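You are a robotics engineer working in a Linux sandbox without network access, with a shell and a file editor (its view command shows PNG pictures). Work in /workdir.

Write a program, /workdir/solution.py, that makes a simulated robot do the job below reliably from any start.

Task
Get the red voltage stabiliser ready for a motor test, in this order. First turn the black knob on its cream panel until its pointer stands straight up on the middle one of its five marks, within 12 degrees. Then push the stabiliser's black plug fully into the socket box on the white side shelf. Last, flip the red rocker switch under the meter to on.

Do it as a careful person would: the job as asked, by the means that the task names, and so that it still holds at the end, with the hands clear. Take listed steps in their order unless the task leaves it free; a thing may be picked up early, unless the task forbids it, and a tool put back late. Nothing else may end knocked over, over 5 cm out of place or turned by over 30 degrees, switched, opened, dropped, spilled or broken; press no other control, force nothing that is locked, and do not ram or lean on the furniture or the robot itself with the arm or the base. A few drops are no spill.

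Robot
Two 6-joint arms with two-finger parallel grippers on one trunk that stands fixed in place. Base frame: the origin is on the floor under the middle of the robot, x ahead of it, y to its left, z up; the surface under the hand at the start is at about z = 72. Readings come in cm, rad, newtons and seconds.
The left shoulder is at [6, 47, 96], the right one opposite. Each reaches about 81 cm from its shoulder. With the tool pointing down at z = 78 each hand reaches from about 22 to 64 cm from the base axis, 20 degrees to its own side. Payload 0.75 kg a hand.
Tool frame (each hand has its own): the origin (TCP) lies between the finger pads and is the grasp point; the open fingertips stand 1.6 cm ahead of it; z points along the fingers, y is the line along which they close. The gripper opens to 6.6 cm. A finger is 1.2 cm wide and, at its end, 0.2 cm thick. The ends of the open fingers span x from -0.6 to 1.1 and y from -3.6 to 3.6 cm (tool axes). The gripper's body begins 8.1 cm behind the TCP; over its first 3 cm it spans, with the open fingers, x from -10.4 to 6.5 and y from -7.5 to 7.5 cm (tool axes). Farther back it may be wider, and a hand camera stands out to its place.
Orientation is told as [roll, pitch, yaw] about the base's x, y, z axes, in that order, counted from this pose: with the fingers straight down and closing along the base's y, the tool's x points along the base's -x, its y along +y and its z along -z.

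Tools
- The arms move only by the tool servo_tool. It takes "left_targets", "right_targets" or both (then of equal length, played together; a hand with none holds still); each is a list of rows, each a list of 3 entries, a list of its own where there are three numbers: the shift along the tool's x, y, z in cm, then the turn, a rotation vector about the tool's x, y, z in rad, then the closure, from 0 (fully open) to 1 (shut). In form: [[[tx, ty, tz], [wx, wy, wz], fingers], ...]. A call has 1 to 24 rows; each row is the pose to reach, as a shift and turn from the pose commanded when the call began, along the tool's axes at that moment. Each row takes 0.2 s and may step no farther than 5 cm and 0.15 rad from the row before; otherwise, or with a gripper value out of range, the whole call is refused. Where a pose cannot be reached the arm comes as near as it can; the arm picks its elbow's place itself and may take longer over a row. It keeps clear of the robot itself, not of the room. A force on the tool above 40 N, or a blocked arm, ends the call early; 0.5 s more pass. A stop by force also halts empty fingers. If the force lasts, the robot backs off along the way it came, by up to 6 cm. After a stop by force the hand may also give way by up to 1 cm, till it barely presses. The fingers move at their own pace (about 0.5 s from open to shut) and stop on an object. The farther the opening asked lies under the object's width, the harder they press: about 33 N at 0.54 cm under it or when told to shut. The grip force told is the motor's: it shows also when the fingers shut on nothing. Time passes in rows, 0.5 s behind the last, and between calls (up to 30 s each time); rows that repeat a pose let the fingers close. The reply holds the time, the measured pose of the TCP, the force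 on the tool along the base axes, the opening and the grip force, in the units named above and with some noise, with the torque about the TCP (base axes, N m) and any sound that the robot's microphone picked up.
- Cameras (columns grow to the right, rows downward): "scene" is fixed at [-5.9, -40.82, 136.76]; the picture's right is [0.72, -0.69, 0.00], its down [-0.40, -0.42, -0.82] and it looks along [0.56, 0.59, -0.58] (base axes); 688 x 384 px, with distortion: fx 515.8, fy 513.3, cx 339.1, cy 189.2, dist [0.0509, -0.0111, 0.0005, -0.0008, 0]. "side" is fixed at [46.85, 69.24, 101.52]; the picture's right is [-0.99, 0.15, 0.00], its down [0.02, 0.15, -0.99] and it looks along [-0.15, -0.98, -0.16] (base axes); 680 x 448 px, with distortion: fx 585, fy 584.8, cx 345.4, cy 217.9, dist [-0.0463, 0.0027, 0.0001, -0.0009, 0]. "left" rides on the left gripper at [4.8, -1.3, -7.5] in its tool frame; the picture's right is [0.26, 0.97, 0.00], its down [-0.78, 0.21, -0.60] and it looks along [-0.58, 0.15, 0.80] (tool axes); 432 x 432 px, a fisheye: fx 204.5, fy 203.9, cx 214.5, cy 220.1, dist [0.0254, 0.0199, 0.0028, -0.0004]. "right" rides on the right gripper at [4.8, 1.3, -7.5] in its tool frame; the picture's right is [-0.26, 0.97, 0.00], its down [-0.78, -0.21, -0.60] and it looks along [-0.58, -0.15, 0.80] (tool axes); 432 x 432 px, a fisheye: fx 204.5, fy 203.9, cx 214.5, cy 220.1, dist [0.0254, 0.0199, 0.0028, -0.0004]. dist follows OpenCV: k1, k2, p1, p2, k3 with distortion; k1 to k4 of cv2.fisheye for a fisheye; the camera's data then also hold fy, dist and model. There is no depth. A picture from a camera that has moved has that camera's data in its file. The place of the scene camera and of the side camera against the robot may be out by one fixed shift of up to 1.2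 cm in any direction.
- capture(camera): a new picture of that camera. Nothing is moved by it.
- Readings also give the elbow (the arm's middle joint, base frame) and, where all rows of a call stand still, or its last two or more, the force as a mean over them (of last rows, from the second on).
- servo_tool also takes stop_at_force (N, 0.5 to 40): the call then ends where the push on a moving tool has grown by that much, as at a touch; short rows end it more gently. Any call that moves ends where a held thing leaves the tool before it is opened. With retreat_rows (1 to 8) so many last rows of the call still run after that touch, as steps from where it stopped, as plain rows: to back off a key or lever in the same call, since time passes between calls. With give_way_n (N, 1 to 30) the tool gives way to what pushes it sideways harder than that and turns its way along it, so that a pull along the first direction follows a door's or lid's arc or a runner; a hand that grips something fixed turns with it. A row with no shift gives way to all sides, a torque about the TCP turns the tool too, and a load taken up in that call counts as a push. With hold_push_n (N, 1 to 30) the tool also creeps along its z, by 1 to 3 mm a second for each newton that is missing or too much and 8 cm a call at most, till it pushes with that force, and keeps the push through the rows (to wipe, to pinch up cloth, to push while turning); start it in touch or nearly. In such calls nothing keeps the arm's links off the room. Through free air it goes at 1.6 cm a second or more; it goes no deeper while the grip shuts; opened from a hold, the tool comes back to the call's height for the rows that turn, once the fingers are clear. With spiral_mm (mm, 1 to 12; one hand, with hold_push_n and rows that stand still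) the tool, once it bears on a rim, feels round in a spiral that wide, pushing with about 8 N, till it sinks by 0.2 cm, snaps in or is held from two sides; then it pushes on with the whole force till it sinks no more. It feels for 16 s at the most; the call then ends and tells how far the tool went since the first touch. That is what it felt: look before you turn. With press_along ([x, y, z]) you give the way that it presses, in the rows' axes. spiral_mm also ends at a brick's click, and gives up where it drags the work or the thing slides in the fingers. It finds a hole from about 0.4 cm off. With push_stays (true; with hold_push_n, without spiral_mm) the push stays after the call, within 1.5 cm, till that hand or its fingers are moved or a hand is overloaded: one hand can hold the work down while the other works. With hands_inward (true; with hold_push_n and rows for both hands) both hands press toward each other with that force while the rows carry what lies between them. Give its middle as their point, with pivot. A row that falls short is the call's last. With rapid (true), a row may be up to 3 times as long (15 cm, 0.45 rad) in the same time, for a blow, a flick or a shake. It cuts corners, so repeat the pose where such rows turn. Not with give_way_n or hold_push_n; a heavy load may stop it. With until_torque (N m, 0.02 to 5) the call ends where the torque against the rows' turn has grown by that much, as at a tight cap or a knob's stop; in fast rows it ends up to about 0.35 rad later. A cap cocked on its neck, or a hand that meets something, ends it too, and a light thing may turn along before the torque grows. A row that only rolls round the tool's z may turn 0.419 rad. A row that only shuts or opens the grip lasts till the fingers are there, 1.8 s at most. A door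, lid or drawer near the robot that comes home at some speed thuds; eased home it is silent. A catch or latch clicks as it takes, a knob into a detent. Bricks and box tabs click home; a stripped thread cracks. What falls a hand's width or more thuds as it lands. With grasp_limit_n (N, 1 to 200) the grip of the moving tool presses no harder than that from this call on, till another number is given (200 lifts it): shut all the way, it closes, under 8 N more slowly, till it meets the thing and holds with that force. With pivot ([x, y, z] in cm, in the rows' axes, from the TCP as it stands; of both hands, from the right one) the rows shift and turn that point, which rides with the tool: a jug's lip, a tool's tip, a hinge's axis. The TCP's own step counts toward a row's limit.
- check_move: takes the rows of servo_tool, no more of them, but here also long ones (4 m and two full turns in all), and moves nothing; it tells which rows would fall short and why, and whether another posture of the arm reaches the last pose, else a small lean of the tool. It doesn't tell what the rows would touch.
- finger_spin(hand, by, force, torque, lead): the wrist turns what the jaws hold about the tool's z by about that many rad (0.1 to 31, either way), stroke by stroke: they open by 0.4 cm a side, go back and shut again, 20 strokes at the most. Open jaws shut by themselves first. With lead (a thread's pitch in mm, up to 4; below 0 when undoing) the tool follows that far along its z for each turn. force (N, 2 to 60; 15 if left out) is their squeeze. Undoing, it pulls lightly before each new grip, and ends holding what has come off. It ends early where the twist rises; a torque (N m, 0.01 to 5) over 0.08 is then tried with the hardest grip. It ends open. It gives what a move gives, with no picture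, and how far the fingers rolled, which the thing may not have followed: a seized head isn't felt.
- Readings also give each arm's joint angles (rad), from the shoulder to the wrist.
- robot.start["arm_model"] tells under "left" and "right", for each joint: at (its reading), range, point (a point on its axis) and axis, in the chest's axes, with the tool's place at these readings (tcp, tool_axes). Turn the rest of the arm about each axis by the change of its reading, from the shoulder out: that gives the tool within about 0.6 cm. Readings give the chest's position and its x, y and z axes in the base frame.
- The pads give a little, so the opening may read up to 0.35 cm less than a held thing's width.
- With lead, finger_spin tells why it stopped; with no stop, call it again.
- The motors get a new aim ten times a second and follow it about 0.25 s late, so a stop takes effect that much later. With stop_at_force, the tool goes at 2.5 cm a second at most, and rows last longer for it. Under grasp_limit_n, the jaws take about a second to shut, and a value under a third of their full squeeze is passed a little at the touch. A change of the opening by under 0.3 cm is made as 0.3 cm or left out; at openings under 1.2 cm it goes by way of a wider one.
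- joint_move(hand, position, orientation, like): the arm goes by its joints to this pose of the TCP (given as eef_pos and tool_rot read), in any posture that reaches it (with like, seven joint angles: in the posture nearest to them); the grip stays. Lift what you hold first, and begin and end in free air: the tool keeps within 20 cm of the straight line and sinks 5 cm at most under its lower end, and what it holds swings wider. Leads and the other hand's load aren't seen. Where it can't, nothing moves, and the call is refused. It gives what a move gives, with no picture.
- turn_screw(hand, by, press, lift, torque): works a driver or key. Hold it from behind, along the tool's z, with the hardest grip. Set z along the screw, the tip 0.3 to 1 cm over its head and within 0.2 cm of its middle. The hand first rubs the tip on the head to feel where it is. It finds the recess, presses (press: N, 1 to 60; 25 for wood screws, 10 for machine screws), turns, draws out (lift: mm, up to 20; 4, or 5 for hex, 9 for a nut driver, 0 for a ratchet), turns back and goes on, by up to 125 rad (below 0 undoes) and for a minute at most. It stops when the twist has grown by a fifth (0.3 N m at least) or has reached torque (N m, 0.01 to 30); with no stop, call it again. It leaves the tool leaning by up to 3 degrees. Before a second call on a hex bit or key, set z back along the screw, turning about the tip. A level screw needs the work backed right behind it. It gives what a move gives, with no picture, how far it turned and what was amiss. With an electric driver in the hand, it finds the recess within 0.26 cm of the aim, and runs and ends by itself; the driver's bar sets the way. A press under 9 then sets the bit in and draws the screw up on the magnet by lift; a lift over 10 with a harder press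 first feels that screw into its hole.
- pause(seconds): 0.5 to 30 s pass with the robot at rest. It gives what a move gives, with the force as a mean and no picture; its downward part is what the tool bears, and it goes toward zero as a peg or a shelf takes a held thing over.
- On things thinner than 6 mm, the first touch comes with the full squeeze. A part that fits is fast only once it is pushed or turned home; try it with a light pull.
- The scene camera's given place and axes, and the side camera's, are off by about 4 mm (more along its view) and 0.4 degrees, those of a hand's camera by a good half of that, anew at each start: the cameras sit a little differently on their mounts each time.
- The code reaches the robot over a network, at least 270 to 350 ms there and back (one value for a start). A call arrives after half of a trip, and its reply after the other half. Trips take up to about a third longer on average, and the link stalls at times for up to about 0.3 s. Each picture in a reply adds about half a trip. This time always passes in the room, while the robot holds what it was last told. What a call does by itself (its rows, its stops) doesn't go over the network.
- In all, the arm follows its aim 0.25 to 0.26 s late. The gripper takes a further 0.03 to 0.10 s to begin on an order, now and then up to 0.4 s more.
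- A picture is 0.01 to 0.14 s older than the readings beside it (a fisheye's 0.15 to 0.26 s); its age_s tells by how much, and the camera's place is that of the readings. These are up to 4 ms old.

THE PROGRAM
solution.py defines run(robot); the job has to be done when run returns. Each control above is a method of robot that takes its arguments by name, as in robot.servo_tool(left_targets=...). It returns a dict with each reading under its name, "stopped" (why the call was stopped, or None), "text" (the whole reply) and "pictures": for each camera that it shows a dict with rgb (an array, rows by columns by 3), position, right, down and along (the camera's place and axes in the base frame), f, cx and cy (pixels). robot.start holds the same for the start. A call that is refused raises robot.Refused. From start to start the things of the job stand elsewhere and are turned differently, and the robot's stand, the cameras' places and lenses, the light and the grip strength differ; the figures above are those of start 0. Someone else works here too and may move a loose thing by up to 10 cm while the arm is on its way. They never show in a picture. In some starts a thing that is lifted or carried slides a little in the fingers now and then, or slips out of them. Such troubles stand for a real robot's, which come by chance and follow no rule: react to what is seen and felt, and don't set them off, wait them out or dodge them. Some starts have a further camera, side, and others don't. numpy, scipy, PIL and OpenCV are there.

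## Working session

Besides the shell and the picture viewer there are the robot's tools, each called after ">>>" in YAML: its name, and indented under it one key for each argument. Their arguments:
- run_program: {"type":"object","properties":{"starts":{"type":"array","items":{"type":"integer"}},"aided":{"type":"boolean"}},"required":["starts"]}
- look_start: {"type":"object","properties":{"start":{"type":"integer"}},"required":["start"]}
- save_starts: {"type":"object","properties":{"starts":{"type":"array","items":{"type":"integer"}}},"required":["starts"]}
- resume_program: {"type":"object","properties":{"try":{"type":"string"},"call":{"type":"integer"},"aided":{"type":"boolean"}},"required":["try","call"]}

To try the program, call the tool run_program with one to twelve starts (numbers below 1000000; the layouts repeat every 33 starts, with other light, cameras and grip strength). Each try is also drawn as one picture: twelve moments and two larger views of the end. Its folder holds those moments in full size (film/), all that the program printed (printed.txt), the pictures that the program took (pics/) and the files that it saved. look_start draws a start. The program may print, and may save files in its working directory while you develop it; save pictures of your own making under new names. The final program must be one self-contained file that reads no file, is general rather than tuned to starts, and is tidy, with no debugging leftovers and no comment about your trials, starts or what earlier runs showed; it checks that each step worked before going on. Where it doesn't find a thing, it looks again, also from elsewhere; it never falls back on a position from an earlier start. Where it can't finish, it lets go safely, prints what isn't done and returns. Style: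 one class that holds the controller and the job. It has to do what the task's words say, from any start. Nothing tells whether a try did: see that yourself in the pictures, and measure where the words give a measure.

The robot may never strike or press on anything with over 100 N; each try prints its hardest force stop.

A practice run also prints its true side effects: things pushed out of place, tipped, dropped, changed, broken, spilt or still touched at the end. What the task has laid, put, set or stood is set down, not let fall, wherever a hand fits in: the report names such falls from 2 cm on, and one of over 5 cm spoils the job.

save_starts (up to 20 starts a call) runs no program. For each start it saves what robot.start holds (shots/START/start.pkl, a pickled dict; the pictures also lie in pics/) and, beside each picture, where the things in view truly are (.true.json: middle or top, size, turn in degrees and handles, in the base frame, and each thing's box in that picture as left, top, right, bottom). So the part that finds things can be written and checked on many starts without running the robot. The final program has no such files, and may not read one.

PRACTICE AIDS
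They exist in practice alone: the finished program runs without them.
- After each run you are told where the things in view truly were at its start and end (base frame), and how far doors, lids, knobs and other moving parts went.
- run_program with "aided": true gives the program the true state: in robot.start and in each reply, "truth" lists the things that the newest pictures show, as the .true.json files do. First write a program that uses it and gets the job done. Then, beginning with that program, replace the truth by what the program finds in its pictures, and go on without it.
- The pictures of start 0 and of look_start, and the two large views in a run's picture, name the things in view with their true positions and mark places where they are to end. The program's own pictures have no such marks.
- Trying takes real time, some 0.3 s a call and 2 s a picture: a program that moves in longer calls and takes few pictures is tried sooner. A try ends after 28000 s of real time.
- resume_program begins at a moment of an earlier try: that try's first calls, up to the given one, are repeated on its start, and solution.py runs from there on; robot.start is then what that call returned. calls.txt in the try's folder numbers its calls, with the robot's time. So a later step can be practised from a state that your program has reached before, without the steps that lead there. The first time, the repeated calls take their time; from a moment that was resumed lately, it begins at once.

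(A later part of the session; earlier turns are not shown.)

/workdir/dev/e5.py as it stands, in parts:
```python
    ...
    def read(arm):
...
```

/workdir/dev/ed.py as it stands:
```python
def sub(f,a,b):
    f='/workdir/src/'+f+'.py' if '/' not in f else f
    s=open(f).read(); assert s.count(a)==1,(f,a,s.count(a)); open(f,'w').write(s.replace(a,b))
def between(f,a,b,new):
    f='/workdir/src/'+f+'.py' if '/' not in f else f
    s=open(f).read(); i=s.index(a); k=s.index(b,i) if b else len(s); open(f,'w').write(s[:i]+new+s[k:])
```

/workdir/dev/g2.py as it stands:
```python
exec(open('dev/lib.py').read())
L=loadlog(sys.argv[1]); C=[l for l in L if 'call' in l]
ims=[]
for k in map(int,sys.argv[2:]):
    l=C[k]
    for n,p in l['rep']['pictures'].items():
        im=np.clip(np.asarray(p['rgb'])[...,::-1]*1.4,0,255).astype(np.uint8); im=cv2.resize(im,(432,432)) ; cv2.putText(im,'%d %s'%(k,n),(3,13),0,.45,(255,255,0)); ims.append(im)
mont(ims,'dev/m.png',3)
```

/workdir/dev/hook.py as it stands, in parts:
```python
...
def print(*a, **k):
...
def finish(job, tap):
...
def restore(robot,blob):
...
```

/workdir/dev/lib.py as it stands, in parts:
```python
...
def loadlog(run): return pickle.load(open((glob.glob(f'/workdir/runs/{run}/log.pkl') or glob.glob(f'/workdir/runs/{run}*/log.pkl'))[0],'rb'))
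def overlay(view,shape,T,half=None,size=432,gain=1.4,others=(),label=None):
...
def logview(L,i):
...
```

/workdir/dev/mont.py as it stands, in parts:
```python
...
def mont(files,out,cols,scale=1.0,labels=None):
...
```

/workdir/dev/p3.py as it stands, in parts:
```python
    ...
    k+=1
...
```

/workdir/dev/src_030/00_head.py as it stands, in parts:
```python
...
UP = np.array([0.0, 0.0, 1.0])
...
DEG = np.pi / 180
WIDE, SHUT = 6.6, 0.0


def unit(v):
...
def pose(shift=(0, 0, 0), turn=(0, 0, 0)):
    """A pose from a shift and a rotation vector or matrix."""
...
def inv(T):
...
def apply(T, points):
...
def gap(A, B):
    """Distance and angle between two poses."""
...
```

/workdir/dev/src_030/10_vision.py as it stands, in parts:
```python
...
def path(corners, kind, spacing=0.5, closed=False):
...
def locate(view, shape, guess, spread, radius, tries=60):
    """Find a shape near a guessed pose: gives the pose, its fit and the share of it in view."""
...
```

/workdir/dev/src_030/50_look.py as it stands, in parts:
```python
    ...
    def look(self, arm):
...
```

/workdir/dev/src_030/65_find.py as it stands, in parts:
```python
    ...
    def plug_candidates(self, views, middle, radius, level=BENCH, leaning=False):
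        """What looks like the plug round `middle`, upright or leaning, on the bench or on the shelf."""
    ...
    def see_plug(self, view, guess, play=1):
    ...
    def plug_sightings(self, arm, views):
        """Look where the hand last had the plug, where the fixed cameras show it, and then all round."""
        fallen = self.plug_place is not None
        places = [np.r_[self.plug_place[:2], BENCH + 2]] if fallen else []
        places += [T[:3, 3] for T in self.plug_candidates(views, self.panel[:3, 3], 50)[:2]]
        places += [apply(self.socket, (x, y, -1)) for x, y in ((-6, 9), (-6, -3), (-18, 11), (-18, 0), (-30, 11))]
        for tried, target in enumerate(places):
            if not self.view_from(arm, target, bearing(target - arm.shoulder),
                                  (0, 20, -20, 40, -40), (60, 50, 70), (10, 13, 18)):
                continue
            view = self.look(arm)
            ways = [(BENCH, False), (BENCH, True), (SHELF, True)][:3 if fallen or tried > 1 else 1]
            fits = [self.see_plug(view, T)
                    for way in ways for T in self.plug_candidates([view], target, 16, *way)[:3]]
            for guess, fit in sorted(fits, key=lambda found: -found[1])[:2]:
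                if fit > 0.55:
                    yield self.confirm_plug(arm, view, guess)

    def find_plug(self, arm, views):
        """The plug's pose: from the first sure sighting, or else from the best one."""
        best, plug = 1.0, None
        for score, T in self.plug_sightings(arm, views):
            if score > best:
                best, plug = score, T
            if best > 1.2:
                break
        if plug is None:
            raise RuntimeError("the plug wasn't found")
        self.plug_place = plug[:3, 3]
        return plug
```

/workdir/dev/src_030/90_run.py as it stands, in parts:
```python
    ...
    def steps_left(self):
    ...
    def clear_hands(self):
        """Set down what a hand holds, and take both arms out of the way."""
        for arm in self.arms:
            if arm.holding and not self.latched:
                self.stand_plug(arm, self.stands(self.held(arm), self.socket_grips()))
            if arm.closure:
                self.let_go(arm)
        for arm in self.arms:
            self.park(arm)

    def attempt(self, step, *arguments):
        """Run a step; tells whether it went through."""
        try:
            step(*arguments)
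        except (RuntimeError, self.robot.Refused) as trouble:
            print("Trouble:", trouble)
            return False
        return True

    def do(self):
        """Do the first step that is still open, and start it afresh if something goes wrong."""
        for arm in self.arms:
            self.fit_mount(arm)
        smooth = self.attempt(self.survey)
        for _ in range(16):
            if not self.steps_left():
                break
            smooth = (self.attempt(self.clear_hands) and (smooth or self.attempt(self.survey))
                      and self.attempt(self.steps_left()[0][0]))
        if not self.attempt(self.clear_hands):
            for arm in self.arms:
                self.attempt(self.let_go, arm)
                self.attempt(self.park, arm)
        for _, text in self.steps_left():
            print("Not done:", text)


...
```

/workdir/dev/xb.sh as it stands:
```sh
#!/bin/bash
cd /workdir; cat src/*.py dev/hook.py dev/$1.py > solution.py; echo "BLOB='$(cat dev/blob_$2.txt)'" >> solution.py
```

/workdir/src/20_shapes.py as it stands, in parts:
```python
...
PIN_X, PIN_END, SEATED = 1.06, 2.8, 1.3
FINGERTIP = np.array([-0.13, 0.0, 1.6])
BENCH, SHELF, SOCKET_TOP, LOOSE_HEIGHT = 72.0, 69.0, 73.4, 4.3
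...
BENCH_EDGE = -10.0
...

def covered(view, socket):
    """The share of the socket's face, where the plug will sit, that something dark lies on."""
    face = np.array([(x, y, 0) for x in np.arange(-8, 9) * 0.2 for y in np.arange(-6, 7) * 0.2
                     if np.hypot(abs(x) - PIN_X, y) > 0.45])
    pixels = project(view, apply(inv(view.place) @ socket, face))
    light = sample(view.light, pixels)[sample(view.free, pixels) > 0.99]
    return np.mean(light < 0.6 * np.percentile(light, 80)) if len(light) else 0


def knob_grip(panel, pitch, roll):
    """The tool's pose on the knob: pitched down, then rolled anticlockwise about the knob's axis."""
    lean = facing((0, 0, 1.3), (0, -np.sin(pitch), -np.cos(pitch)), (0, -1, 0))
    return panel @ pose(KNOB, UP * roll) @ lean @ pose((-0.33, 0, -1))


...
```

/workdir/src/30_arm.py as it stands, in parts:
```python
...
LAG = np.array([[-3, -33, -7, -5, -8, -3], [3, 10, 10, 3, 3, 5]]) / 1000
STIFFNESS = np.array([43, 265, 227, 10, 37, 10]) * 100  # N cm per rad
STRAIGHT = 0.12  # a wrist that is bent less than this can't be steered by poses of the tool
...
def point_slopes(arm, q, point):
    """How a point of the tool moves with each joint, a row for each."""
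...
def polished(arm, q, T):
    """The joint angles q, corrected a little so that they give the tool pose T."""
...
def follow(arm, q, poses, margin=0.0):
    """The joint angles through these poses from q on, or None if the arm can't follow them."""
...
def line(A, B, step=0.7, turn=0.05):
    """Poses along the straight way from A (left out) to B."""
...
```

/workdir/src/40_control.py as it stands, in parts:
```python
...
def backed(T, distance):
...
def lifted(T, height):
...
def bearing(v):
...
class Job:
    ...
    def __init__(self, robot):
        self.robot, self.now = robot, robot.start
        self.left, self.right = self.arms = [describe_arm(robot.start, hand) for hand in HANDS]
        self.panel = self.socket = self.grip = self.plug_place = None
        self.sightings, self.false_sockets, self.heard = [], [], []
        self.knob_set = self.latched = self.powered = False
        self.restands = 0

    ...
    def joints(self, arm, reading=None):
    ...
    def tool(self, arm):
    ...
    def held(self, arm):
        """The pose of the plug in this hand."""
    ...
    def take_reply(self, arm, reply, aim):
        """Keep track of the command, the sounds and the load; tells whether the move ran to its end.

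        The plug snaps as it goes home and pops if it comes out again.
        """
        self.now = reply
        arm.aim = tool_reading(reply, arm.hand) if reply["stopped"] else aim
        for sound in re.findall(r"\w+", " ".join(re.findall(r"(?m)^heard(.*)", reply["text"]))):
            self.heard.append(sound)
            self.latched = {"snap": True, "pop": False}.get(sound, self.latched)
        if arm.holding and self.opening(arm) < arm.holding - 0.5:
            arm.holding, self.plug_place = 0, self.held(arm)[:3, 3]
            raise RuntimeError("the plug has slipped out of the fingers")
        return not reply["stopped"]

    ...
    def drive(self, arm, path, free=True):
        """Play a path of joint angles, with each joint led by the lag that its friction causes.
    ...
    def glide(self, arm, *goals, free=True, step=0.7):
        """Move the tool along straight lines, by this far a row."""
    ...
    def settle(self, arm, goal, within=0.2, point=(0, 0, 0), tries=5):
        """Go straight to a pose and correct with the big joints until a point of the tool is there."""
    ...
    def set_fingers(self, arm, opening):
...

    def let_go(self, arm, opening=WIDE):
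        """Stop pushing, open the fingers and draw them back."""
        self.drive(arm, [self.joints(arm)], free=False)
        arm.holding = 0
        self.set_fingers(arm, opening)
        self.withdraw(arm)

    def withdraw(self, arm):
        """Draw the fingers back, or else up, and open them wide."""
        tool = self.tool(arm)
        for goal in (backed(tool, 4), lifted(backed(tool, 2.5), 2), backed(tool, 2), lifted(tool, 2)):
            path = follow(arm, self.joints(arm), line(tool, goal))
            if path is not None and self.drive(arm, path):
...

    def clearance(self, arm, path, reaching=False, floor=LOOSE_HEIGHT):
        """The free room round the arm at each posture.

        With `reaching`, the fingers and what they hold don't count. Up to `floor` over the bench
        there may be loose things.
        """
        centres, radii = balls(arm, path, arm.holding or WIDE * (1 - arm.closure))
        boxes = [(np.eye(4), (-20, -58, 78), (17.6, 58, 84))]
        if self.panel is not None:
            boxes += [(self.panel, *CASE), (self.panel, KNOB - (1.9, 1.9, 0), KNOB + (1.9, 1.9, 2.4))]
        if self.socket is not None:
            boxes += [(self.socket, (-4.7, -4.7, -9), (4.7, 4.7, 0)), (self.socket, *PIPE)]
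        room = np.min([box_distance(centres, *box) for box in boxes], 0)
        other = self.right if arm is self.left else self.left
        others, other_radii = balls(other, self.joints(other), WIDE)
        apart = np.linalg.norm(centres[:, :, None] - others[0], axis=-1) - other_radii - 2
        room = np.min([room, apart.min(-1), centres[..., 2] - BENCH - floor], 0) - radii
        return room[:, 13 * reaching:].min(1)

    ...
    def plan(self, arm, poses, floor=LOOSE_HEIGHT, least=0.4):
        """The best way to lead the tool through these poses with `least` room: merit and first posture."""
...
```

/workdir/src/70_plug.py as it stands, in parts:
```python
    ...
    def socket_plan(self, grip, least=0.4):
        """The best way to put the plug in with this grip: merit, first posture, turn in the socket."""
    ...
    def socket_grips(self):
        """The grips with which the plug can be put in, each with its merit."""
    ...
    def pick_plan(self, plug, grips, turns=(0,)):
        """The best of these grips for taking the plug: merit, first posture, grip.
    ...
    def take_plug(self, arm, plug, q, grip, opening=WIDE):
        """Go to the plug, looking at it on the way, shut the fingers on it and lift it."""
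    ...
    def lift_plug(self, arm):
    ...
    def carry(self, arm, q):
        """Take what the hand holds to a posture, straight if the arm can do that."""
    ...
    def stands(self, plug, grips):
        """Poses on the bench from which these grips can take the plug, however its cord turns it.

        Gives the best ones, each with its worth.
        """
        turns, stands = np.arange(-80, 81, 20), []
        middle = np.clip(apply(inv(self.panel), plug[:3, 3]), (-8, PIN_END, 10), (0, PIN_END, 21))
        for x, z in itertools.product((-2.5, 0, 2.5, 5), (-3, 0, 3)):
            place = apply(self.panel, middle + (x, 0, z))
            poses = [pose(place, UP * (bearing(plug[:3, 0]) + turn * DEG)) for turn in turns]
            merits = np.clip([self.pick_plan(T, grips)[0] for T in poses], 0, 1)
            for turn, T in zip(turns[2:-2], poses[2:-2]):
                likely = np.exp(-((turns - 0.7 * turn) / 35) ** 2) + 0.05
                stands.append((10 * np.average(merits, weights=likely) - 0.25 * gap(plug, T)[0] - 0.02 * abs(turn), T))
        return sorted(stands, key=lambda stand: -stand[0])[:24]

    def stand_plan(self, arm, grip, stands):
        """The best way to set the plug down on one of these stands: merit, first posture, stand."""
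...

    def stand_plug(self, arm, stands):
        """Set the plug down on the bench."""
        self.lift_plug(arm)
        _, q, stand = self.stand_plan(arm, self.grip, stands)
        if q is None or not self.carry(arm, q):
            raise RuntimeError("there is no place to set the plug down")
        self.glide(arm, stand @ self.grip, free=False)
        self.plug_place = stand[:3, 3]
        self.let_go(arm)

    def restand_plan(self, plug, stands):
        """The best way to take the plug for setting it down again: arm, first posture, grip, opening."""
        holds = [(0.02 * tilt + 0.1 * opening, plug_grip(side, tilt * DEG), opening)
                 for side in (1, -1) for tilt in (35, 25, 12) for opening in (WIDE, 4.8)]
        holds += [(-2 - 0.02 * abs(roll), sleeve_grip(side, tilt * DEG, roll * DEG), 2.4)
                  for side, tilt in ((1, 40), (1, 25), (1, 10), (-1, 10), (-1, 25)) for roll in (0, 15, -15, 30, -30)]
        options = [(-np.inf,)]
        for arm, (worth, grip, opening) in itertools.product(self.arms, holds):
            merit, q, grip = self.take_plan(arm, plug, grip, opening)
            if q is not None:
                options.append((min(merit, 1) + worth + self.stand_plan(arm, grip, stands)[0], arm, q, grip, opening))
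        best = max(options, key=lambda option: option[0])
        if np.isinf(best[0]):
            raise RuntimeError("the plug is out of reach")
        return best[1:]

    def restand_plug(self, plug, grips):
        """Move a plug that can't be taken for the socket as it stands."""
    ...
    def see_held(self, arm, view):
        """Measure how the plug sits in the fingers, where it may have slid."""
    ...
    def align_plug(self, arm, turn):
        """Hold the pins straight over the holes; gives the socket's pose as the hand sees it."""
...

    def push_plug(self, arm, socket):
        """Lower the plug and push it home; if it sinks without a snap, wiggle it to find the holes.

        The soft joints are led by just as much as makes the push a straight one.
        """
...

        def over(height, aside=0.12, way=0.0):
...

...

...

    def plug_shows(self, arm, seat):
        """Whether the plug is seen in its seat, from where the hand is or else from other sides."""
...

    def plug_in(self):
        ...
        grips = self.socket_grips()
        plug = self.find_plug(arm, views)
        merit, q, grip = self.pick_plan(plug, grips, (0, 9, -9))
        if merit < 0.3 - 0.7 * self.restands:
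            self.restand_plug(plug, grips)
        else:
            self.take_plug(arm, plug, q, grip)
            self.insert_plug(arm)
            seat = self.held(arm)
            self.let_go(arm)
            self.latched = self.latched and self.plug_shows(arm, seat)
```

```bash
cd /workdir; cat > dev/g3.py <<'E'
exec(open('dev/lib.py').read())
ims=[]
for name in '020_start1 021_start23 026_start61 027_start23 027_start31 029_start96 029_start97 030_start131 024_start54'.split():
    L=loadlog(name)
    ids=[i for i,l in enumerate(L) if l.get('fit')=='socket_shape' and L[i-1].get('fit')=='plug_shape']
    i=ids[1]; v=logview(L,i)
    ims.append(overlay(v,socket_shape,L[i]['T'],half=130,size=400,others=[(plug_shape,L[i-1]['T'],(0,0,255))],label=name))
mont(ims,'dev/m.png',3)
E
python dev/g3.py
```

```text
(no output)
```

View /workdir/dev/m.png

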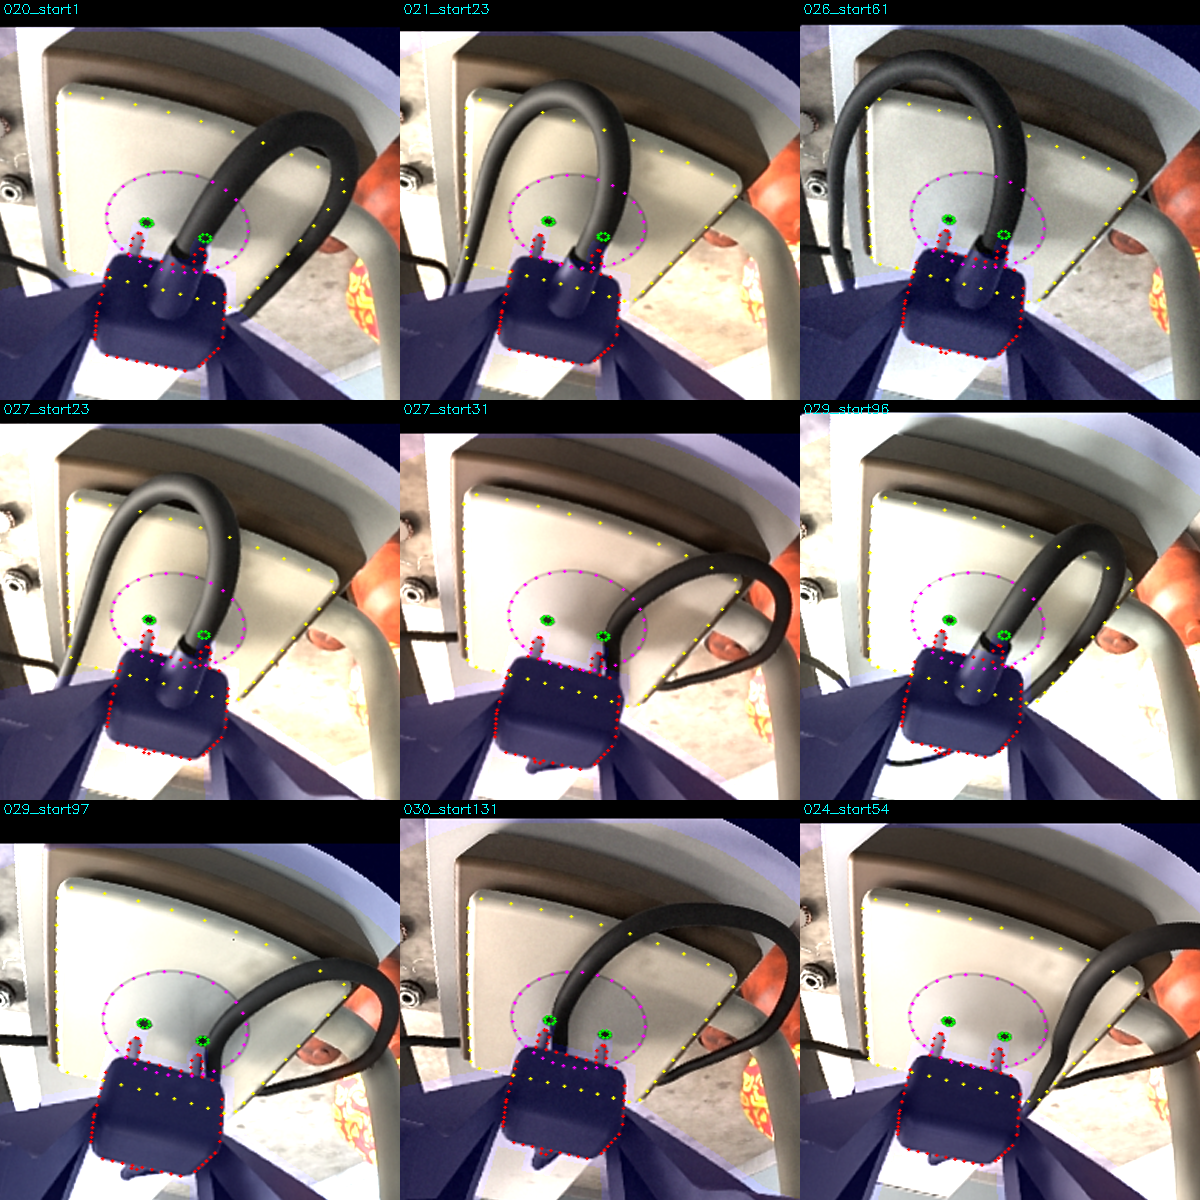

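```bash
cd /workdir; cat > dev/g10.py <<'E'
exec(open('dev/lib.py').read())
for d in sorted(glob.glob('runs/0[2-9][0-9]_start*')):
    name=os.path.basename(d)
    if name[:3] not in ('026','027','029','030') and name not in('020_start1','021_start23'): continue
    L=loadlog(name)
    ids=[i for i,l in enumerate(L) if l.get('fit')=='plug_shape' and l['spread'][0]==0.15]
    ids2=[i-1 for i,l in enumerate(L) if l.get('fit')=='socket_shape' and L[i-1].get('fit')=='plug_shape']
    if not ids2: continue
    out=[]
    for i in (ids[0],ids2[0]):
        l=L[i]; v=logview(L,i); r=[]
        for t in (0,np.pi):
            T,f,s=locate(v,plug_shape,l['guess']@pose(turn=UP*t),(0.15,0.3,0.3,0.12,0.03,0.03),15); r.append(f*min(s+.5,1))
        out.append('%.2f %.2f'%tuple(r))
    print(name,'away' if (inv(l['T'])@l['place'])[1,2]<0 else 'toward',out)
E
python dev/g10.py
```

```text
020_start1 away ['0.70 0.75', '0.81 0.78']
021_start23 away ['0.76 0.69', '0.85 0.83']
026_start60 away ['0.76 0.63', '0.88 0.68']
026_start61 away ['0.91 0.72', '0.76 0.77']
026_start63 toward ['0.73 0.67', '0.78 0.74']
027_start19 toward ['0.75 0.77', '0.81 0.85']
027_start2 away ['0.92 0.72', '0.95 0.73']
027_start23 away ['0.69 0.69', '0.80 0.80']
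027_start31 away ['0.72 0.60', '0.88 0.72']
029_start88 away ['0.82 0.68', '0.85 0.66']
029_start90 toward ['0.74 0.70', '0.72 0.76']
029_start91 toward ['0.82 0.90', '0.77 0.82']
029_start92 toward ['0.69 0.74', '0.70 0.76']
029_start93 away ['0.71 0.58', '0.89 0.69']
029_start94 away ['0.87 0.70', '0.83 0.66']
029_start96 away ['0.69 0.66', '0.70 0.72']
029_start97 away ['0.83 0.64', '0.83 0.66']
029_start98 away ['0.64 0.58', '0.84 0.71']
030_start100 toward ['0.72 0.76', '0.75 0.76']
030_start101 away ['0.93 0.74', '0.91 0.74']
030_start102 away ['0.75 0.60', '0.90 0.71']
030_start105 toward ['0.71 0.71', '0.74 0.76']
030_start114 away ['0.91 0.66', '0.88 0.67']
030_start116 toward ['0.56 0.63', '0.66 0.67']
030_start122 toward ['0.72 0.72', '0.81 0.82']
030_start128 toward ['0.68 0.67', '0.77 0.80']
030_start129 toward ['0.69 0.67', '0.70 0.69']
030_start131 away ['0.75 0.63', '0.83 0.70']
```

```bash
cd /workdir; python - <<'E'
exec(open('dev/ed.py').read())
between('20_shapes','def covered(','def knob_grip(','')
sub('30_arm','''STIFFNESS = np.array([43, 265, 227, 10, 37, 10]) * 100''','''STIFFNESS = np.array([50, 240, 350, 20, 80, 20]) * 100''')
between('src/70_plug.py','    def push_plug(','    def plug_shows(','''    def sweep_face(self, arm, socket):
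        """Slide the pins low over the socket from the bench's side: that ploughs the cord off its face."""
        poses = [pose(x * self.socket[:3, 0] + (PIN_END + height) * UP) @ socket @ self.grip
                 for x, height in ((0, 7), (-6, 7), (-6, 0.9), (-3, 0.45), (1, 0.3))]
        if self.plan(arm, [self.tool(arm)] + poses, 1, 0)[1] is not None:
            self.glide(arm, *poses[:3], step=1.5)
            self.settle(arm, poses[3])
            self.glide(arm, poses[4], free=False)

    def push_plug(self, arm, socket):
        """Lower the plug and push it home; if it gives way without a snap, wiggle it to find the holes.

        The soft joints are each led by as much as makes the push a straight one.
        """
        inward, middle = bearing(arm.shoulder - socket[:3, 3]), inv(self.grip)[:3, 3]

        def over(height, aside=0.1, way=0.0):
            return pose((aside * np.cos(inward + way), aside * np.sin(inward + way), height)) @ socket @ self.grip

        for height, within in ((PIN_END, 0.25), (SEATED + 0.5, 0.13)):
            self.settle(arm, over(height), within, middle)
        q = polished(arm, self.joints(arm), over(SEATED - 0.3))
        for force in range(0, 28, 3):
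            x, y, z = apply(inv(socket) @ self.tool(arm), middle)
            if not self.latched and z > SEATED - 0.35 and np.hypot(x, y) < 0.5:
                self.drive(arm, [q - point_slopes(arm, q, middle) @ UP * force / STIFFNESS], free=False)
        for aside, way in [(0.1, 0)] + [(0.35, way * DEG) for way in range(0, 360, 60)]:
            if not self.latched:
                self.glide(arm, over(SEATED - 0.2, aside, way), free=False)

    def insert_plug(self, arm):
        """Carry the plug over and push it home; after a miss, lift it, aim again and clear the way."""
        self.see_held(arm, self.look(arm))
        if apply(self.grip, FINGERTIP)[2] > 0.75:
            raise RuntimeError("the plug has slid too far in the fingers")
        _, q, turn = self.socket_plan(self.grip, 0)
        if q is None or not self.carry(arm, q):
            raise RuntimeError("there is no way to the socket with this grip")
        for misses in range(4):
            socket = self.align_plug(arm, turn)
            if misses:
                self.sweep_face(arm, socket)
            self.push_plug(arm, socket)
            if not self.latched:
                self.glide(arm, lifted(self.tool(arm), 2.5), free=False, step=0.4)
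            if self.latched:
                return
        raise RuntimeError("the plug doesn't go home")

''')
between('40_control','    def let_go(','    def clearance(','''    def let_go(self, arm, opening=WIDE):
        """Stop pushing, open the fingers this far, draw them back or else up, and open them wide."""
        tool, arm.holding = self.tool(arm), 0
        self.drive(arm, [self.joints(arm)], free=False)
        self.set_fingers(arm, opening)
        for goal in (backed(tool, 4), lifted(backed(tool, 2.5), 2), backed(tool, 2), lifted(tool, 2)):
            path = follow(arm, self.joints(arm), line(tool, goal))
            if path is not None and self.drive(arm, path):
                break
        self.set_fingers(arm, WIDE)

''')
E
grep -n "withdraw\|let_go" src/*.py
```

```text
src/40_control.py:144:    def let_go(self, arm, opening=WIDE):
src/60_knob.py:25:        self.withdraw(arm)
src/70_plug.py:56:            self.let_go(arm, opening)
src/70_plug.py:105:        self.let_go(arm)
src/70_plug.py:237:            self.let_go(arm)
src/80_switch.py:31:        self.withdraw(arm)
src/90_run.py:16:                self.let_go(arm)
src/90_run.py:41:                self.attempt(self.let_go, arm)
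```

```bash
cd /workdir; python - <<'E'
exec(open('dev/ed.py').read())
sub('60_knob','''        self.set_fingers(arm, WIDE)
        self.withdraw(arm)
''','''        self.let_go(arm)
''')
sub('80_switch','self.withdraw(arm)','self.let_go(arm, SHUT)')
sub('40_control','self.panel = self.socket = self.grip = self.plug_place = None','self.panel = self.socket = self.plug = self.grip = None')
sub('40_control','arm.holding, self.plug_place = 0, self.held(arm)[:3, 3]','arm.holding, self.plug = 0, self.held(arm)')
sub('65_find','''        fallen = self.plug_place is not None
        places = [np.r_[self.plug_place[:2], BENCH + 2]] if fallen else []
''','''        last = [] if self.plug is None else [self.plug]
        places = [np.r_[T[:2, 3], BENCH + 2] for T in last]
''')
sub('65_find','''[:3 if fallen or tried > 1 else 1]
            fits = [self.see_plug(view, T)
                    for way in ways for T in self.plug_candidates([view], target, 16, *way)[:3]]
''','''[:3 if last or tried > 1 else 1]
            guesses = [T for way in ways for T in self.plug_candidates([view], target, 16, *way)[:3]]
            fits = [self.see_plug(view, T) for T in guesses + last[tried:]]
''')
sub('65_find','''        """The plug's pose: from the first sure sighting, or else from the best one."""''','''        """Take the plug's pose from the first sure sighting, or else from the best one."""''')
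sub('65_find','''        self.plug_place = plug[:3, 3]
        return plug
''','''        self.plug = plug
''')
sub('70_plug','''            merits = np.clip([self.pick_plan(T, grips)[0] for T in poses], 0, 1)
''','''            merits = np.clip([self.pick_plan(T, grips)[0] for T in poses], 0, 1)
            cost = 0.25 * gap(plug, poses[0])[0] + max(apply(inv(self.socket), place)[0] - BENCH_EDGE + 8, 0)
''')
sub('70_plug','''(10 * np.average(merits, weights=likely) - 0.25 * gap(plug, T)[0] - 0.02 * abs(turn), T))''','''(10 * np.average(merits, weights=likely) - cost - 0.02 * abs(turn), T))''')
sub('70_plug','''        Gives the best ones, each with its worth.
''','''        Gives the best ones, each with its worth: less near the edge, over which the cord may pull it.
''')
between('src/70_plug.py','    def stand_plug(','    def restand_plan(','''    def stand_plug(self, arm, stands):
        """Set the plug down on the bench, leaning if it has turned too far in the fingers."""
        self.lift_plug(arm)
        for lean in (0, 20, -20, 40, -40):
            tip = pose(-UP * PIN_END, (lean * DEG, 0, 0)) @ pose(UP * PIN_END)
            _, q, stand = self.stand_plan(arm, self.grip, [(worth, T @ tip) for worth, T in stands])
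            if q is not None and self.carry(arm, q):
                self.glide(arm, stand @ self.grip, free=False)
                self.plug = stand
                self.let_go(arm)
                return
        raise RuntimeError("there is no place to set the plug down")

''')
sub('70_plug','''        plug = self.find_plug(arm, views)
        merit, q, grip = self.pick_plan(plug, grips, (0, 9, -9))
        if merit < 0.3 - 0.7 * self.restands:
            self.restand_plug(plug, grips)
        else:
            self.take_plug(arm, plug, q, grip)
            self.insert_plug(arm)
            seat = self.held(arm)
            self.let_go(arm)
            self.latched = self.latched and self.plug_shows(arm, seat)
''','''        self.find_plug(arm, views)
        merit, q, grip = self.pick_plan(self.plug, grips, (0, 9, -9))
        if merit < 0.3 - 0.7 * self.restands:
            self.restand_plug(self.plug, grips)
        else:
            self.take_plug(arm, self.plug, q, grip)
            self.insert_plug(arm)
            self.plug = self.held(arm)
            self.let_go(arm, arm.holding + 1.3)
            self.latched = self.latched and self.plug_shows(arm, self.plug)
''')
sub('90_run','self.stands(self.held(arm), self.socket_grips())','self.stands(self.plug, self.socket_grips())')
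sub('90_run','''            if not self.steps_left():
                break
''','''            if not self.steps_left() or self.troubles >= PATIENCE:
                break
''')
sub('90_run','''            print("Trouble:", trouble)
''','''            print("Trouble:", trouble)
            self.troubles += 1
''')
sub('40_control','self.restands = 0','self.restands = self.troubles = 0')
sub('00_head','''WIDE, SHUT = 6.6, 0.0
''','''WIDE, SHUT = 6.6, 0.0
PATIENCE = 10  # the job is given up after this many troubles
''')
E
grep -n "plug_place\|find_plug" src/*.py dev/hook.py dev/w*.py | cut -c1-120; echo "PATIENCE=3" >> dev/hook.py
cat > dev/x1.py <<'E'
def run(robot):
    j,tap,_=restore(robot,BLOB); arm=j.left; j.troubles=0; j.plug=pose(j.plug_place)
    s0=j.sweep_face
    def sweep(a,s): s0(a,s); j.look(a)
    j.sweep_face=sweep
    try:
        j.insert_plug(arm); j.plug=j.held(arm); j.let_go(arm,arm.holding+1.3); print('SUM',j.latched,j.plug_shows(arm,j.plug))
    finally: finish(j,tap)
E
dev/xb.sh x1 030_start131_78
```

```text
src/65_find.py:56:    def find_plug(self, arm, views):
src/70_plug.py:233:        self.find_plug(arm, views)
dev/hook.py:49:TRACE = 'turn_knob set_knob plug_in switch_on survey find_plug confirm_plug take_plug restand_plug stand_
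dev/w.py:6:        print('SUM',{k:t.count('> '+k) for k in 'turn_knob find_plug confirm_plug restand_plug take_plug push
dev/w2.py:22:        print('SUM',{k:t.count('> '+k) for k in 'turn_knob find_plug confirm_plug restand_plug take_plug pu
dev/w3.py:23:        print('SUM',{k:t.count('> '+k) for k in 'turn_knob find_plug confirm_plug restand_plug take_plug pu
dev/w4.py:29:        print('SUM',{k:t.count('> '+k) for k in 'find_plug confirm_plug restand_plug take_plug push_plug'.s
dev/w4a.py:29:        print('SUM',{k:t.count('> '+k) for k in 'find_plug confirm_plug restand_plug take_plug push_plug'.
```

>>> resume_program:
  try: "030_start131"
  call: 78

```text
start 131: the program ran to its end; ended at 304 s after 52 calls; force stops 0; side effects: none; picture: runs/034_start131/film.png
truly, at the start (base frame, cm): boost knob middle [44.1, -12.6, 79.6], turned to 0.0 degrees (shut 0.0, open 160.0); stabiliser plug middle [32.6, -0.9, 74.0], turned 94.0 degrees; socket middle [57.3, 13.4, 72.5], turned 45.0 degrees; stabiliser switch middle [51.9, -4.0, 75.6], turned to -12.0 degrees (shut -12.0, open 12.0); voltage stabiliser middle [58.6, -19.3, 80.6], turned 50.0 degrees; purple slot pick middle [44.4, -23.1, 73.0], turned 140.0 degrees; bearing cup middle [41.9, -30.9, 72.8], turned 45.0 degrees; wooden tool handle middle [48.3, -29.1, 73.3], turned 146.0 degrees; insulation film square middle [25.2, -32.3, 72.0], its own corners [[26.6, -33.2, 72.0], [26.2, -31.0, 72.0], [23.9, -31.4, 72.0], [24.3, -33.7, 72.0]], 100% lying open; steel pin middle [45.1, -37.0, 72.1], turned 45.0 degrees; insulation film square middle [27.4, -35.6, 72.0], its own corners [[27.5, -37.2, 72.0], [29.0, -35.5, 72.0], [27.2, -33.9, 72.0], [25.7, -35.7, 72.0]], 100%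 lying open; stabiliser cord middle [51.7, 7.8, 73.0]; insulation film square middle [22.7, -34.9, 72.0], its own corners [[23.7, -36.2, 72.0], [24.0, -33.9, 72.0], [21.6, -33.6, 72.0], [21.4, -35.9, 72.0]], 100% lying open; insulation film square middle [24.8, -38.1, 72.0], its own corners [[24.5, -39.7, 72.0], [26.4, -38.5, 72.0], [25.2, -36.5, 72.0], [23.2, -37.7, 72.0]], 100% lying open; capacitor with a cream lead middle [55.7, -34.0, 73.5], turned 146.0 degrees; gas lighter middle [53.7, -39.1, 72.6], turned 7.0 degrees
truly, at the end (base frame, cm): boost knob middle [44.1, -12.6, 79.6], turned to 80.0 degrees (shut 0.0, open 160.0); stabiliser plug middle [58.0, 12.8, 73.9], turned 45.0 degrees; socket middle [57.3, 13.4, 72.5], turned 45.0 degrees; stabiliser switch middle [51.9, -4.0, 75.6], turned to -12.0 degrees (shut -12.0, open 12.0); stabiliser cord middle [59.3, 11.9, 73.0]; insulation film square middle [24.8, -38.1, 72.0], its own corners [[24.5, -39.7, 72.0], [26.4, -38.5, 72.0], [25.2, -36.5, 72.0], [23.2, -37.7, 72.0]], 100% lying open; insulation film square middle [27.4, -35.6, 72.0], its own corners [[27.5, -37.2, 72.0], [29.0, -35.5, 72.0], [27.2, -33.9, 72.0], [25.7, -35.7, 72.0]], 100% lying open; insulation film square middle [22.3, -40.7, 72.0], its own corners [[21.5, -42.1, 72.0], [23.7, -41.5, 72.0], [23.1, -39.2, 72.0], [20.8, -39.8, 72.0]], 100% lying open; insulation film square middle [22.7, -34.9, 72.0], its own corners [[23.7, -36.2, 72.0], [24.0, -33.9, 72.0], [21.6, -33.6, 72.0], [21.4, -35.9, 72.0]], 100% lying open; insulation film square middle [25.2, -32.3, 72.0], its own corners [[26.6, -33.2, 72.0], [26.2, -31.0, 72.0], [23.9, -31.4, 72.0], [24.3, -33.7, 72.0]], 100% lying open; insulation film square middle [20.1, -37.4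, 72.0], its own corners [[20.8, -38.9, 72.0], [21.7, -36.8, 72.0], [19.5, -35.9, 72.0], [18.6, -38.0, 72.0]], 100% lying open; ball bearing middle [17.7, -42.1, 72.5], turned 45.0 degrees; ball bearing middle [15.5, -46.0, 72.5], turned 45.0 degrees; voltage stabiliser middle [58.6, -19.3, 80.6], turned 50.0 degrees; bearing cup middle [41.9, -30.9, 72.8], turned 45.0 degrees; small motor rotor middle [44.9, -44.3, 74.0], turned 107.0 degrees
truly, parts that move: boost knob turns from 0 (shut) to 160 (open) degrees: 0 at the start, 0 to 80 on the way, 80 at the end; stabiliser switch turns from -12 (shut) to 12 (open) degrees: -12 at the start, -12 to -12 on the way, -12 at the end; voltmeter needle turns from 0 (shut) to 90 (open) degrees: -0 at the start, -0 to -0 on the way, -0 at the end
SUM True True
```

```bash
cd /workdir; cat runs/034_start131/trace.txt | cut -c1-120; python dev/p3.py 034_start131 8 52 | cut -c1-130; python - <<'E'
exec(open('/workdir/dev/lib.py').read())
L=loadlog('034_start131'); C=[l for l in L if 'call' in l]
ks=[k for k,l in enumerate(C) if l['call']=='capture']; print(ks); os.system('python dev/g2.py 034_start131 '+' '.join(map(str,ks[-3:])))
E
```

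```text
   fit#2 plug q=0.82 moved [ 0.03 -0.01 -0.01] [-0.3 -0.6  0. ]
   fit#8 plug q=0.82 moved [0.04 0.01 0.01] [-0.1 -0.3 -0.3]
   fit#9 socket q=0.76 moved [ 0.02 -0.02 -0.01] [-0.1  0.1 -0.1]
   fit#13 plug q=0.78 moved [ 0.04 -0.01 -0.01] [-0.  -0.2 -0.6]
   fit#14 socket q=0.75 moved [ 0.   -0.01 -0.02] [ 0.1 -0.  -0.2]
> push_plug left call 9
   fit#31 plug q=0.81 moved [0.05 0.01 0.01] [-0.4 -0.3  0.3]
   fit#32 socket q=0.80 moved [0.02 0.01 0.  ] [-0.1  0.1 -0.1]
   fit#35 plug q=0.78 moved [0.04 0.01 0.01] [ 0.2 -0.3  0.2]
   fit#36 socket q=0.77 moved [ 0.   -0.01 -0.02] [ 0.   0.  -0.1]
> push_plug left call 31
   fit#62 plug q=0.82 moved [-0.12  0.05 -0.  ] [-1.1 -0.2  0.6]
SUM True True
offsets [-0.   0.1  0.   1.3  0.8 -1.8] [ 0.  0. -0. -0. -0.  0.]
8 3 [-0.12 -0.09  3.66] [ 0.  -0.3 -0.4] op 3.3 gf 29.1 F [-7.9, 2.3, 5.6] |F| 10  
9 cap grip [-0.03 -0.99 -0.26] tilt 32
10 4 [0.06 0.03 2.86] [-0.3 -0.1  0.3] op 3.3 gf 28.8 F [-3.7, 2.0, 5.9] |F| 7  
11 4 [-0.05 -0.17  2.08] [-0.   0.  -0.1] op 3.3 gf 28.9 F [-14.5, 8.0, 9.0] |F| 19  
12 3 [0.01 0.08 1.84] [ 0.4 -0.1 -0. ] op 3.3 gf 29.0 F [10.7, -6.3, -2.4] |F| 13  
13 3 [-0.18 -0.17  1.55] [-0.7 -0.   0.2] op 3.3 gf 29.2 F [-2.7, -0.8, 11.1] |F| 11  
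14 3 [-0.54 -0.16  1.44] [-0.5  0.1 -0.4] op 3.3 gf 28.6 F [-2.3, -3.8, 9.9] |F| 11  
15 3 [-0.52 -0.21  1.46] [-0.6 -0.   0.1] op 3.3 gf 28.4 F [-2.9, -2.0, 8.6] |F| 9  
16 4 [-0.06  0.07  1.86] [-0.8 -0.3  0.1] op 3.3 gf 28.8 F [12.3, -9.4, -7.3] |F| 17  
17 4 [-0.69 -0.13  1.61] [-0.4 -0.1 -0.2] op 3.3 gf 29.4 F [-12.7, 4.9, 8.8] |F| 16  
18 3 [-0.71 -0.35  1.56] [-0.3  0.  -0.4] op 3.3 gf 29.3 F [-18.2, 6.2, 10.7] |F| 22  
19 4 [-0.42 -0.49  1.58] [-0.3  0.  -0.4] op 3.3 gf 28.9 F [-16.5, 5.7, 9.5] |F| 20  
20 4 [-0.32 -0.37  1.44] [-0.5  0.2 -0.6] op 3.3 gf 29.2 F [-1.2, -3.2, 8.8] |F| 9  
21 4 [ 0.   -0.09  1.83] [-0.9 -0.4 -0.1] op 3.29 gf 29.5 F [15.2, -11.6, -5.5] |F| 20  
22 9 [0.01 0.   4.25] [-0.9 -0.4 -0.4] op 3.29 gf 28.5 F [16.8, -9.7, -10.3] |F| 22  
23 3 [0.03 0.22 3.88] [ 0.6 -0.  -0. ] op 3.29 gf 29.1 F [-16.9, 7.9, 4.2] |F| 19  
24 3 [0.14 0.05 4.42] [-0.  -0.1 -0.2] op 3.29 gf 29.4 F [6.5, -4.4, -9.3] |F| 12  
25 cap grip [-0.03 -0.98 -0.26] tilt 32
26 4 [0.06 0.15 3.56] [ 0.3 -0.2  0.3] op 3.29 gf 29.9 F [-16.3, 7.7, 4.6] |F| 19  
27 cap grip [-0.05 -0.98 -0.27] tilt 31
28 16 [-6.08  0.09  3.62] [ 0.  -0.1  0.2] op 3.29 gf 29.4 F [2.3, -1.7, 5.2] |F| 6  
29 7 [-3.05  0.01  3.22] [0.1 0.1 0.3] op 3.29 gf 29.0 F [-15.1, 8.2, 4.5] |F| 18  
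30 8 [ 0.98 -0.22  3.26] [-0.1  0.2  0.3] op 3.29 gf 29.3 F [-16.8, 6.0, 5.2] |F| 19  
31 cap grip [-0.04 -0.99 -0.28] tilt 32
32 4 [0.28 0.   2.81] [-0.  -0.2  0.2] op 3.29 gf 28.9 F [18.9, -10.5, -10.2] |F| 24  
33 3 [-0.04  0.13  2.95] [ 0.1 -0.2  0.1] op 3.29 gf 28.6 F [19.6, -9.7, -8.8] |F| 24  
34 4 [0.07 0.1  2.06] [-0.3 -0.3  0. ] op 3.29 gf 29.2 F [-14.5, 6.7, 8.1] |F| 18  
35 3 [ 0.08 -0.02  1.93] [-0.4 -0.2 -0.1] op 3.29 gf 29.1 F [-16.6, 7.6, 7.6] |F| 20  
36 3 [-0.22  0.2   1.64] [-0.1 -0.1 -0.2] op 3.29 gf 28.9 F [12.7, -7.9, -0.8] |F| 15  
37 3 [-0.14  0.04  1.81] [-0.3 -0.2 -0.1] op 3.29 gf 29.0 F [-6.4, 1.3, -0.1] |F| 7  
38 3 [-0.1   0.03  1.84] [-0.5 -0.3 -0.3] op 3.29 gf 29.0 F [-1.0, -0.4, -0.6] |F| 1  
39 3 [-0.28 -0.21  1.58] [-0.6  0.   0.3] op 3.29 gf 29.0 F [-9.8, 3.2, 11.3] |F| 15  
40 3 [-0.4  -0.1   1.37] [-0.5  0.2 -0.5] op 3.29 gf 29.1 F [-0.1, -3.7, 11.2] |F| 12  
41 3 [-0.7  -0.02  1.17] [ 0.1  0.5 -0.5] op 3.3 gf 29.0 F [-9.5, 0.2, 13.8] |F| 17  
42 3 [-0.18  0.02  1.24] [-0.2 -0.1 -0.4] op 3.29 gf 29.1 F [5.9, -6.3, -1.0] |F| 9  
43 3 [0.12 0.02 1.67] [-0.6 -0.2  0.2] op 3.29 gf 28.6 F [13.6, -9.2, -7.7] |F| 18  
44 4 [-0.01  0.02  1.37] [-0.3 -0.2  0.2] op 3.29 gf 28.9 F [-14.4, 8.4, 6.7] |F| 18  
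45 3 [-0.02 -0.12  1.33] [ 0.1 -0.1  0.1] op 3.29 gf 28.9 F [-21.0, 13.5, 12.2] |F| 28  
46 3 [ 0.06 -0.17  1.32] [ 0.4  0.3 -0. ] op 3.29 gf 28.4 F [-28.0, 13.6, 14.9] |F| 35  
47 3 [ 0.09 -0.11  1.22] [-0.   0.4 -0.1] op 3.29 gf 28.5 F [-0.2, -3.2, 12.9] |F| 13 ['heard: snap'] 
48 3 [ 0.07 -0.06  1.24] [ 0.1  0.4 -0.2] op 3.29 gf 29.1 F [-1.5, -0.5, -0.4] |F| 2  
49 4 [-0.5  -0.12  1.24] [0.3 0.8 0.1] op 4.5 gf 0.1 F [-1.3, -2.1, -0.9] |F| 3  
50 8 [0.5  2.01 4.69] [-0.3  0.2  0.3] op 4.59 gf 0.0 F [15.9, -8.7, -9.3] |F| 20  
51 4 [0.46 2.2  4.64] [0.3 0.3 0.1] op 6.59 gf 0.1 F [6.9, -4.1, -8.4] |F| 12  
52 cap grip [-0.04 -0.99 -0.28] tilt 32
[1, 6, 9, 25, 27, 31, 52]
```

View /workdir/dev/m.png

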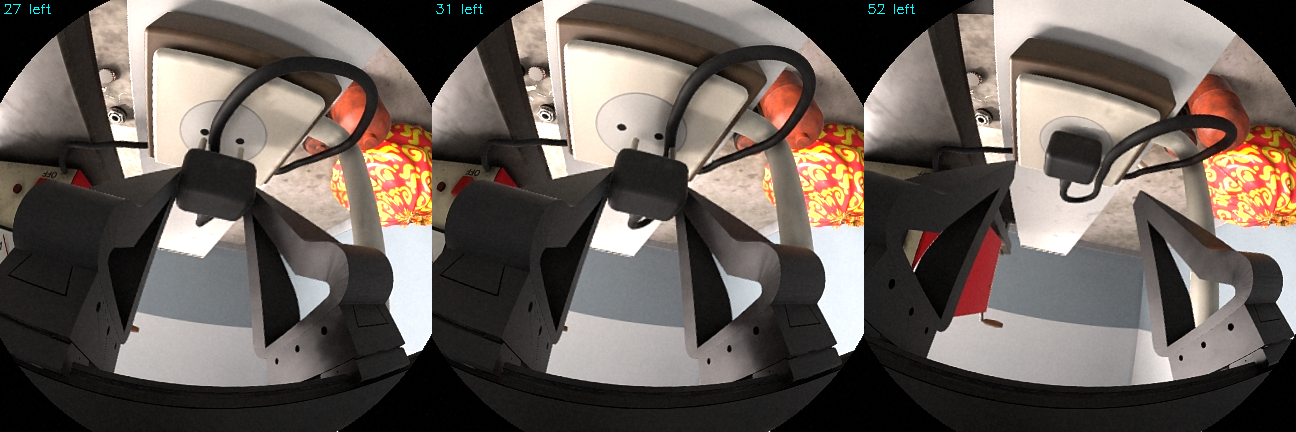

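```bash
cd /workdir; python - <<'E'
exec(open('dev/ed.py').read())
between('src/70_plug.py','    def sweep_face(','    def push_plug(','''    def sweep_face(self, arm, socket):
        """Slide the pins low over the socket from the bench's side: that ploughs the cord off its face."""
        for beyond in (2.4, 1.7, 1):
            poses = [pose(x * self.socket[:3, 0] + (PIN_END + height) * UP) @ socket @ self.grip
                     for x, height in ((0, 7), (-6, 7), (-6, 0.9), (-3, 0.4), (beyond, 0.25))]
            if self.plan(arm, [self.tool(arm)] + poses, 1, 0)[1] is not None:
                self.glide(arm, *poses[:3], step=1.5)
                self.settle(arm, poses[3])
                self.glide(arm, poses[4], free=False)
                return

''')
E
sed -i 's/def sweep(a,s): s0(a,s); j.look(a)/def sweep(a,s): s0(a,s); j.look(a); j.glide(a,lifted(s,PIN_END+.2)@j.grip); j.look(a)/' dev/x1.py; dev/xb.sh x1 030_start131_78
```

```text
(no output)
```

>>> resume_program:
  try: "030_start131"
  call: 78

```text
start 131: the program ran to its end; ended at 419 s after 118 calls; force stops 0; side effects: none; picture: runs/035_start131/film.png
truly, at the start (base frame, cm): boost knob middle [44.1, -12.6, 79.6], turned to 0.0 degrees (shut 0.0, open 160.0); stabiliser plug middle [32.6, -0.9, 74.0], turned 94.0 degrees; socket middle [57.3, 13.4, 72.5], turned 45.0 degrees; stabiliser switch middle [51.9, -4.0, 75.6], turned to -12.0 degrees (shut -12.0, open 12.0); voltage stabiliser middle [58.6, -19.3, 80.6], turned 50.0 degrees; purple slot pick middle [44.4, -23.1, 73.0], turned 140.0 degrees; bearing cup middle [41.9, -30.9, 72.8], turned 45.0 degrees; wooden tool handle middle [48.3, -29.1, 73.3], turned 146.0 degrees; insulation film square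 middle [25.2, -32.3, 72.0], its own corners [[26.6, -33.2, 72.0], [26.2, -31.0, 72.0], [23.9, -31.4, 72.0], [24.3, -33.7, 72.0]], 100% lying open; steel pin middle [45.1, -37.0, 72.1], turned 45.0 degrees; insulation film square middle [27.4, -35.6, 72.0], its own corners [[27.5, -37.2, 72.0], [29.0, -35.5, 72.0], [27.2, -33.9, 72.0], [25.7, -35.7, 72.0]], 100% lying open; stabiliser cord middle [51.7, 7.8, 73.0]; insulation film square middle [22.7, -34.9, 72.0], its own corners [[23.7, -36.2, 72.0], [24.0, -33.9, 72.0], [21.6, -33.6, 72.0], [21.4, -35.9, 72.0]], 100% lying open; insulation film square middle [24.8, -38.1, 72.0], its own corners [[24.5, -39.7, 72.0], [26.4, -38.5, 72.0], [25.2, -36.5, 72.0], [23.2, -37.7, 72.0]], 100% lying open; capacitor with a cream lead middle [55.7, -34.0, 73.5], turned 146.0 degrees; gas lighter middle [53.7, -39.1, 72.6], turned 7.0 degrees
truly, at the end (base frame, cm): boost knob middle [44.1, -12.6, 79.6], turned to 80.0 degrees (shut 0.0, open 160.0); stabiliser plug middle [57.9, 12.8, 73.9], turned 44.0 degrees; socket middle [57.3, 13.4, 72.5], turned 45.0 degrees; stabiliser switch middle [51.9, -4.0, 75.6], turned to -12.0 degrees (shut -12.0, open 12.0); stabiliser cord middle [58.9, 11.0, 72.6]; insulation film square middle [24.8, -38.1, 72.0], its own corners [[24.5, -39.7, 72.0], [26.4, -38.5, 72.0], [25.2, -36.5, 72.0], [23.2, -37.7, 72.0]], 100% lying open; insulation film square middle [27.4, -35.6, 72.0], its own corners [[27.5, -37.2, 72.0], [29.0, -35.5, 72.0], [27.2, -33.9, 72.0], [25.7, -35.7, 72.0]], 100% lying open; insulation film square middle [22.3, -40.7, 72.0], its own corners [[21.5, -42.1, 72.0], [23.7, -41.5, 72.0], [23.1, -39.2, 72.0], [20.8, -39.8, 72.0]], 100% lying open; insulation film square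 middle [22.7, -34.9, 72.0], its own corners [[23.7, -36.2, 72.0], [24.0, -33.9, 72.0], [21.6, -33.6, 72.0], [21.4, -35.9, 72.0]], 100% lying open; insulation film square middle [25.2, -32.3, 72.0], its own corners [[26.6, -33.2, 72.0], [26.2, -31.0, 72.0], [23.9, -31.4, 72.0], [24.3, -33.7, 72.0]], 100% lying open; insulation film square middle [20.1, -37.4, 72.0], its own corners [[20.8, -38.9, 72.0], [21.7, -36.8, 72.0], [19.5, -35.9, 72.0], [18.6, -38.0, 72.0]], 100% lying open; ball bearing middle [17.7, -42.1, 72.5], turned 45.0 degrees; voltage stabiliser middle [58.6, -19.3, 80.6], turned 50.0 degrees; ball bearing middle [15.5, -46.0, 72.5], turned 45.0 degrees; bearing cup middle [41.9, -30.9, 72.8], turned 45.0 degrees; small motor rotor middle [44.9, -44.3, 74.0], turned 107.0 degrees
truly, parts that move: boost knob turns from 0 (shut) to 160 (open) degrees: 0 at the start, 0 to 80 on the way, 80 at the end; stabiliser switch turns from -12 (shut) to 12 (open) degrees: -12 at the start, -12 to -12 on the way, -12 at the end; voltmeter needle turns from 0 (shut) to 90 (open) degrees: -0 at the start, -0 to -0 on the way, -0 at the end
SUM True True
```

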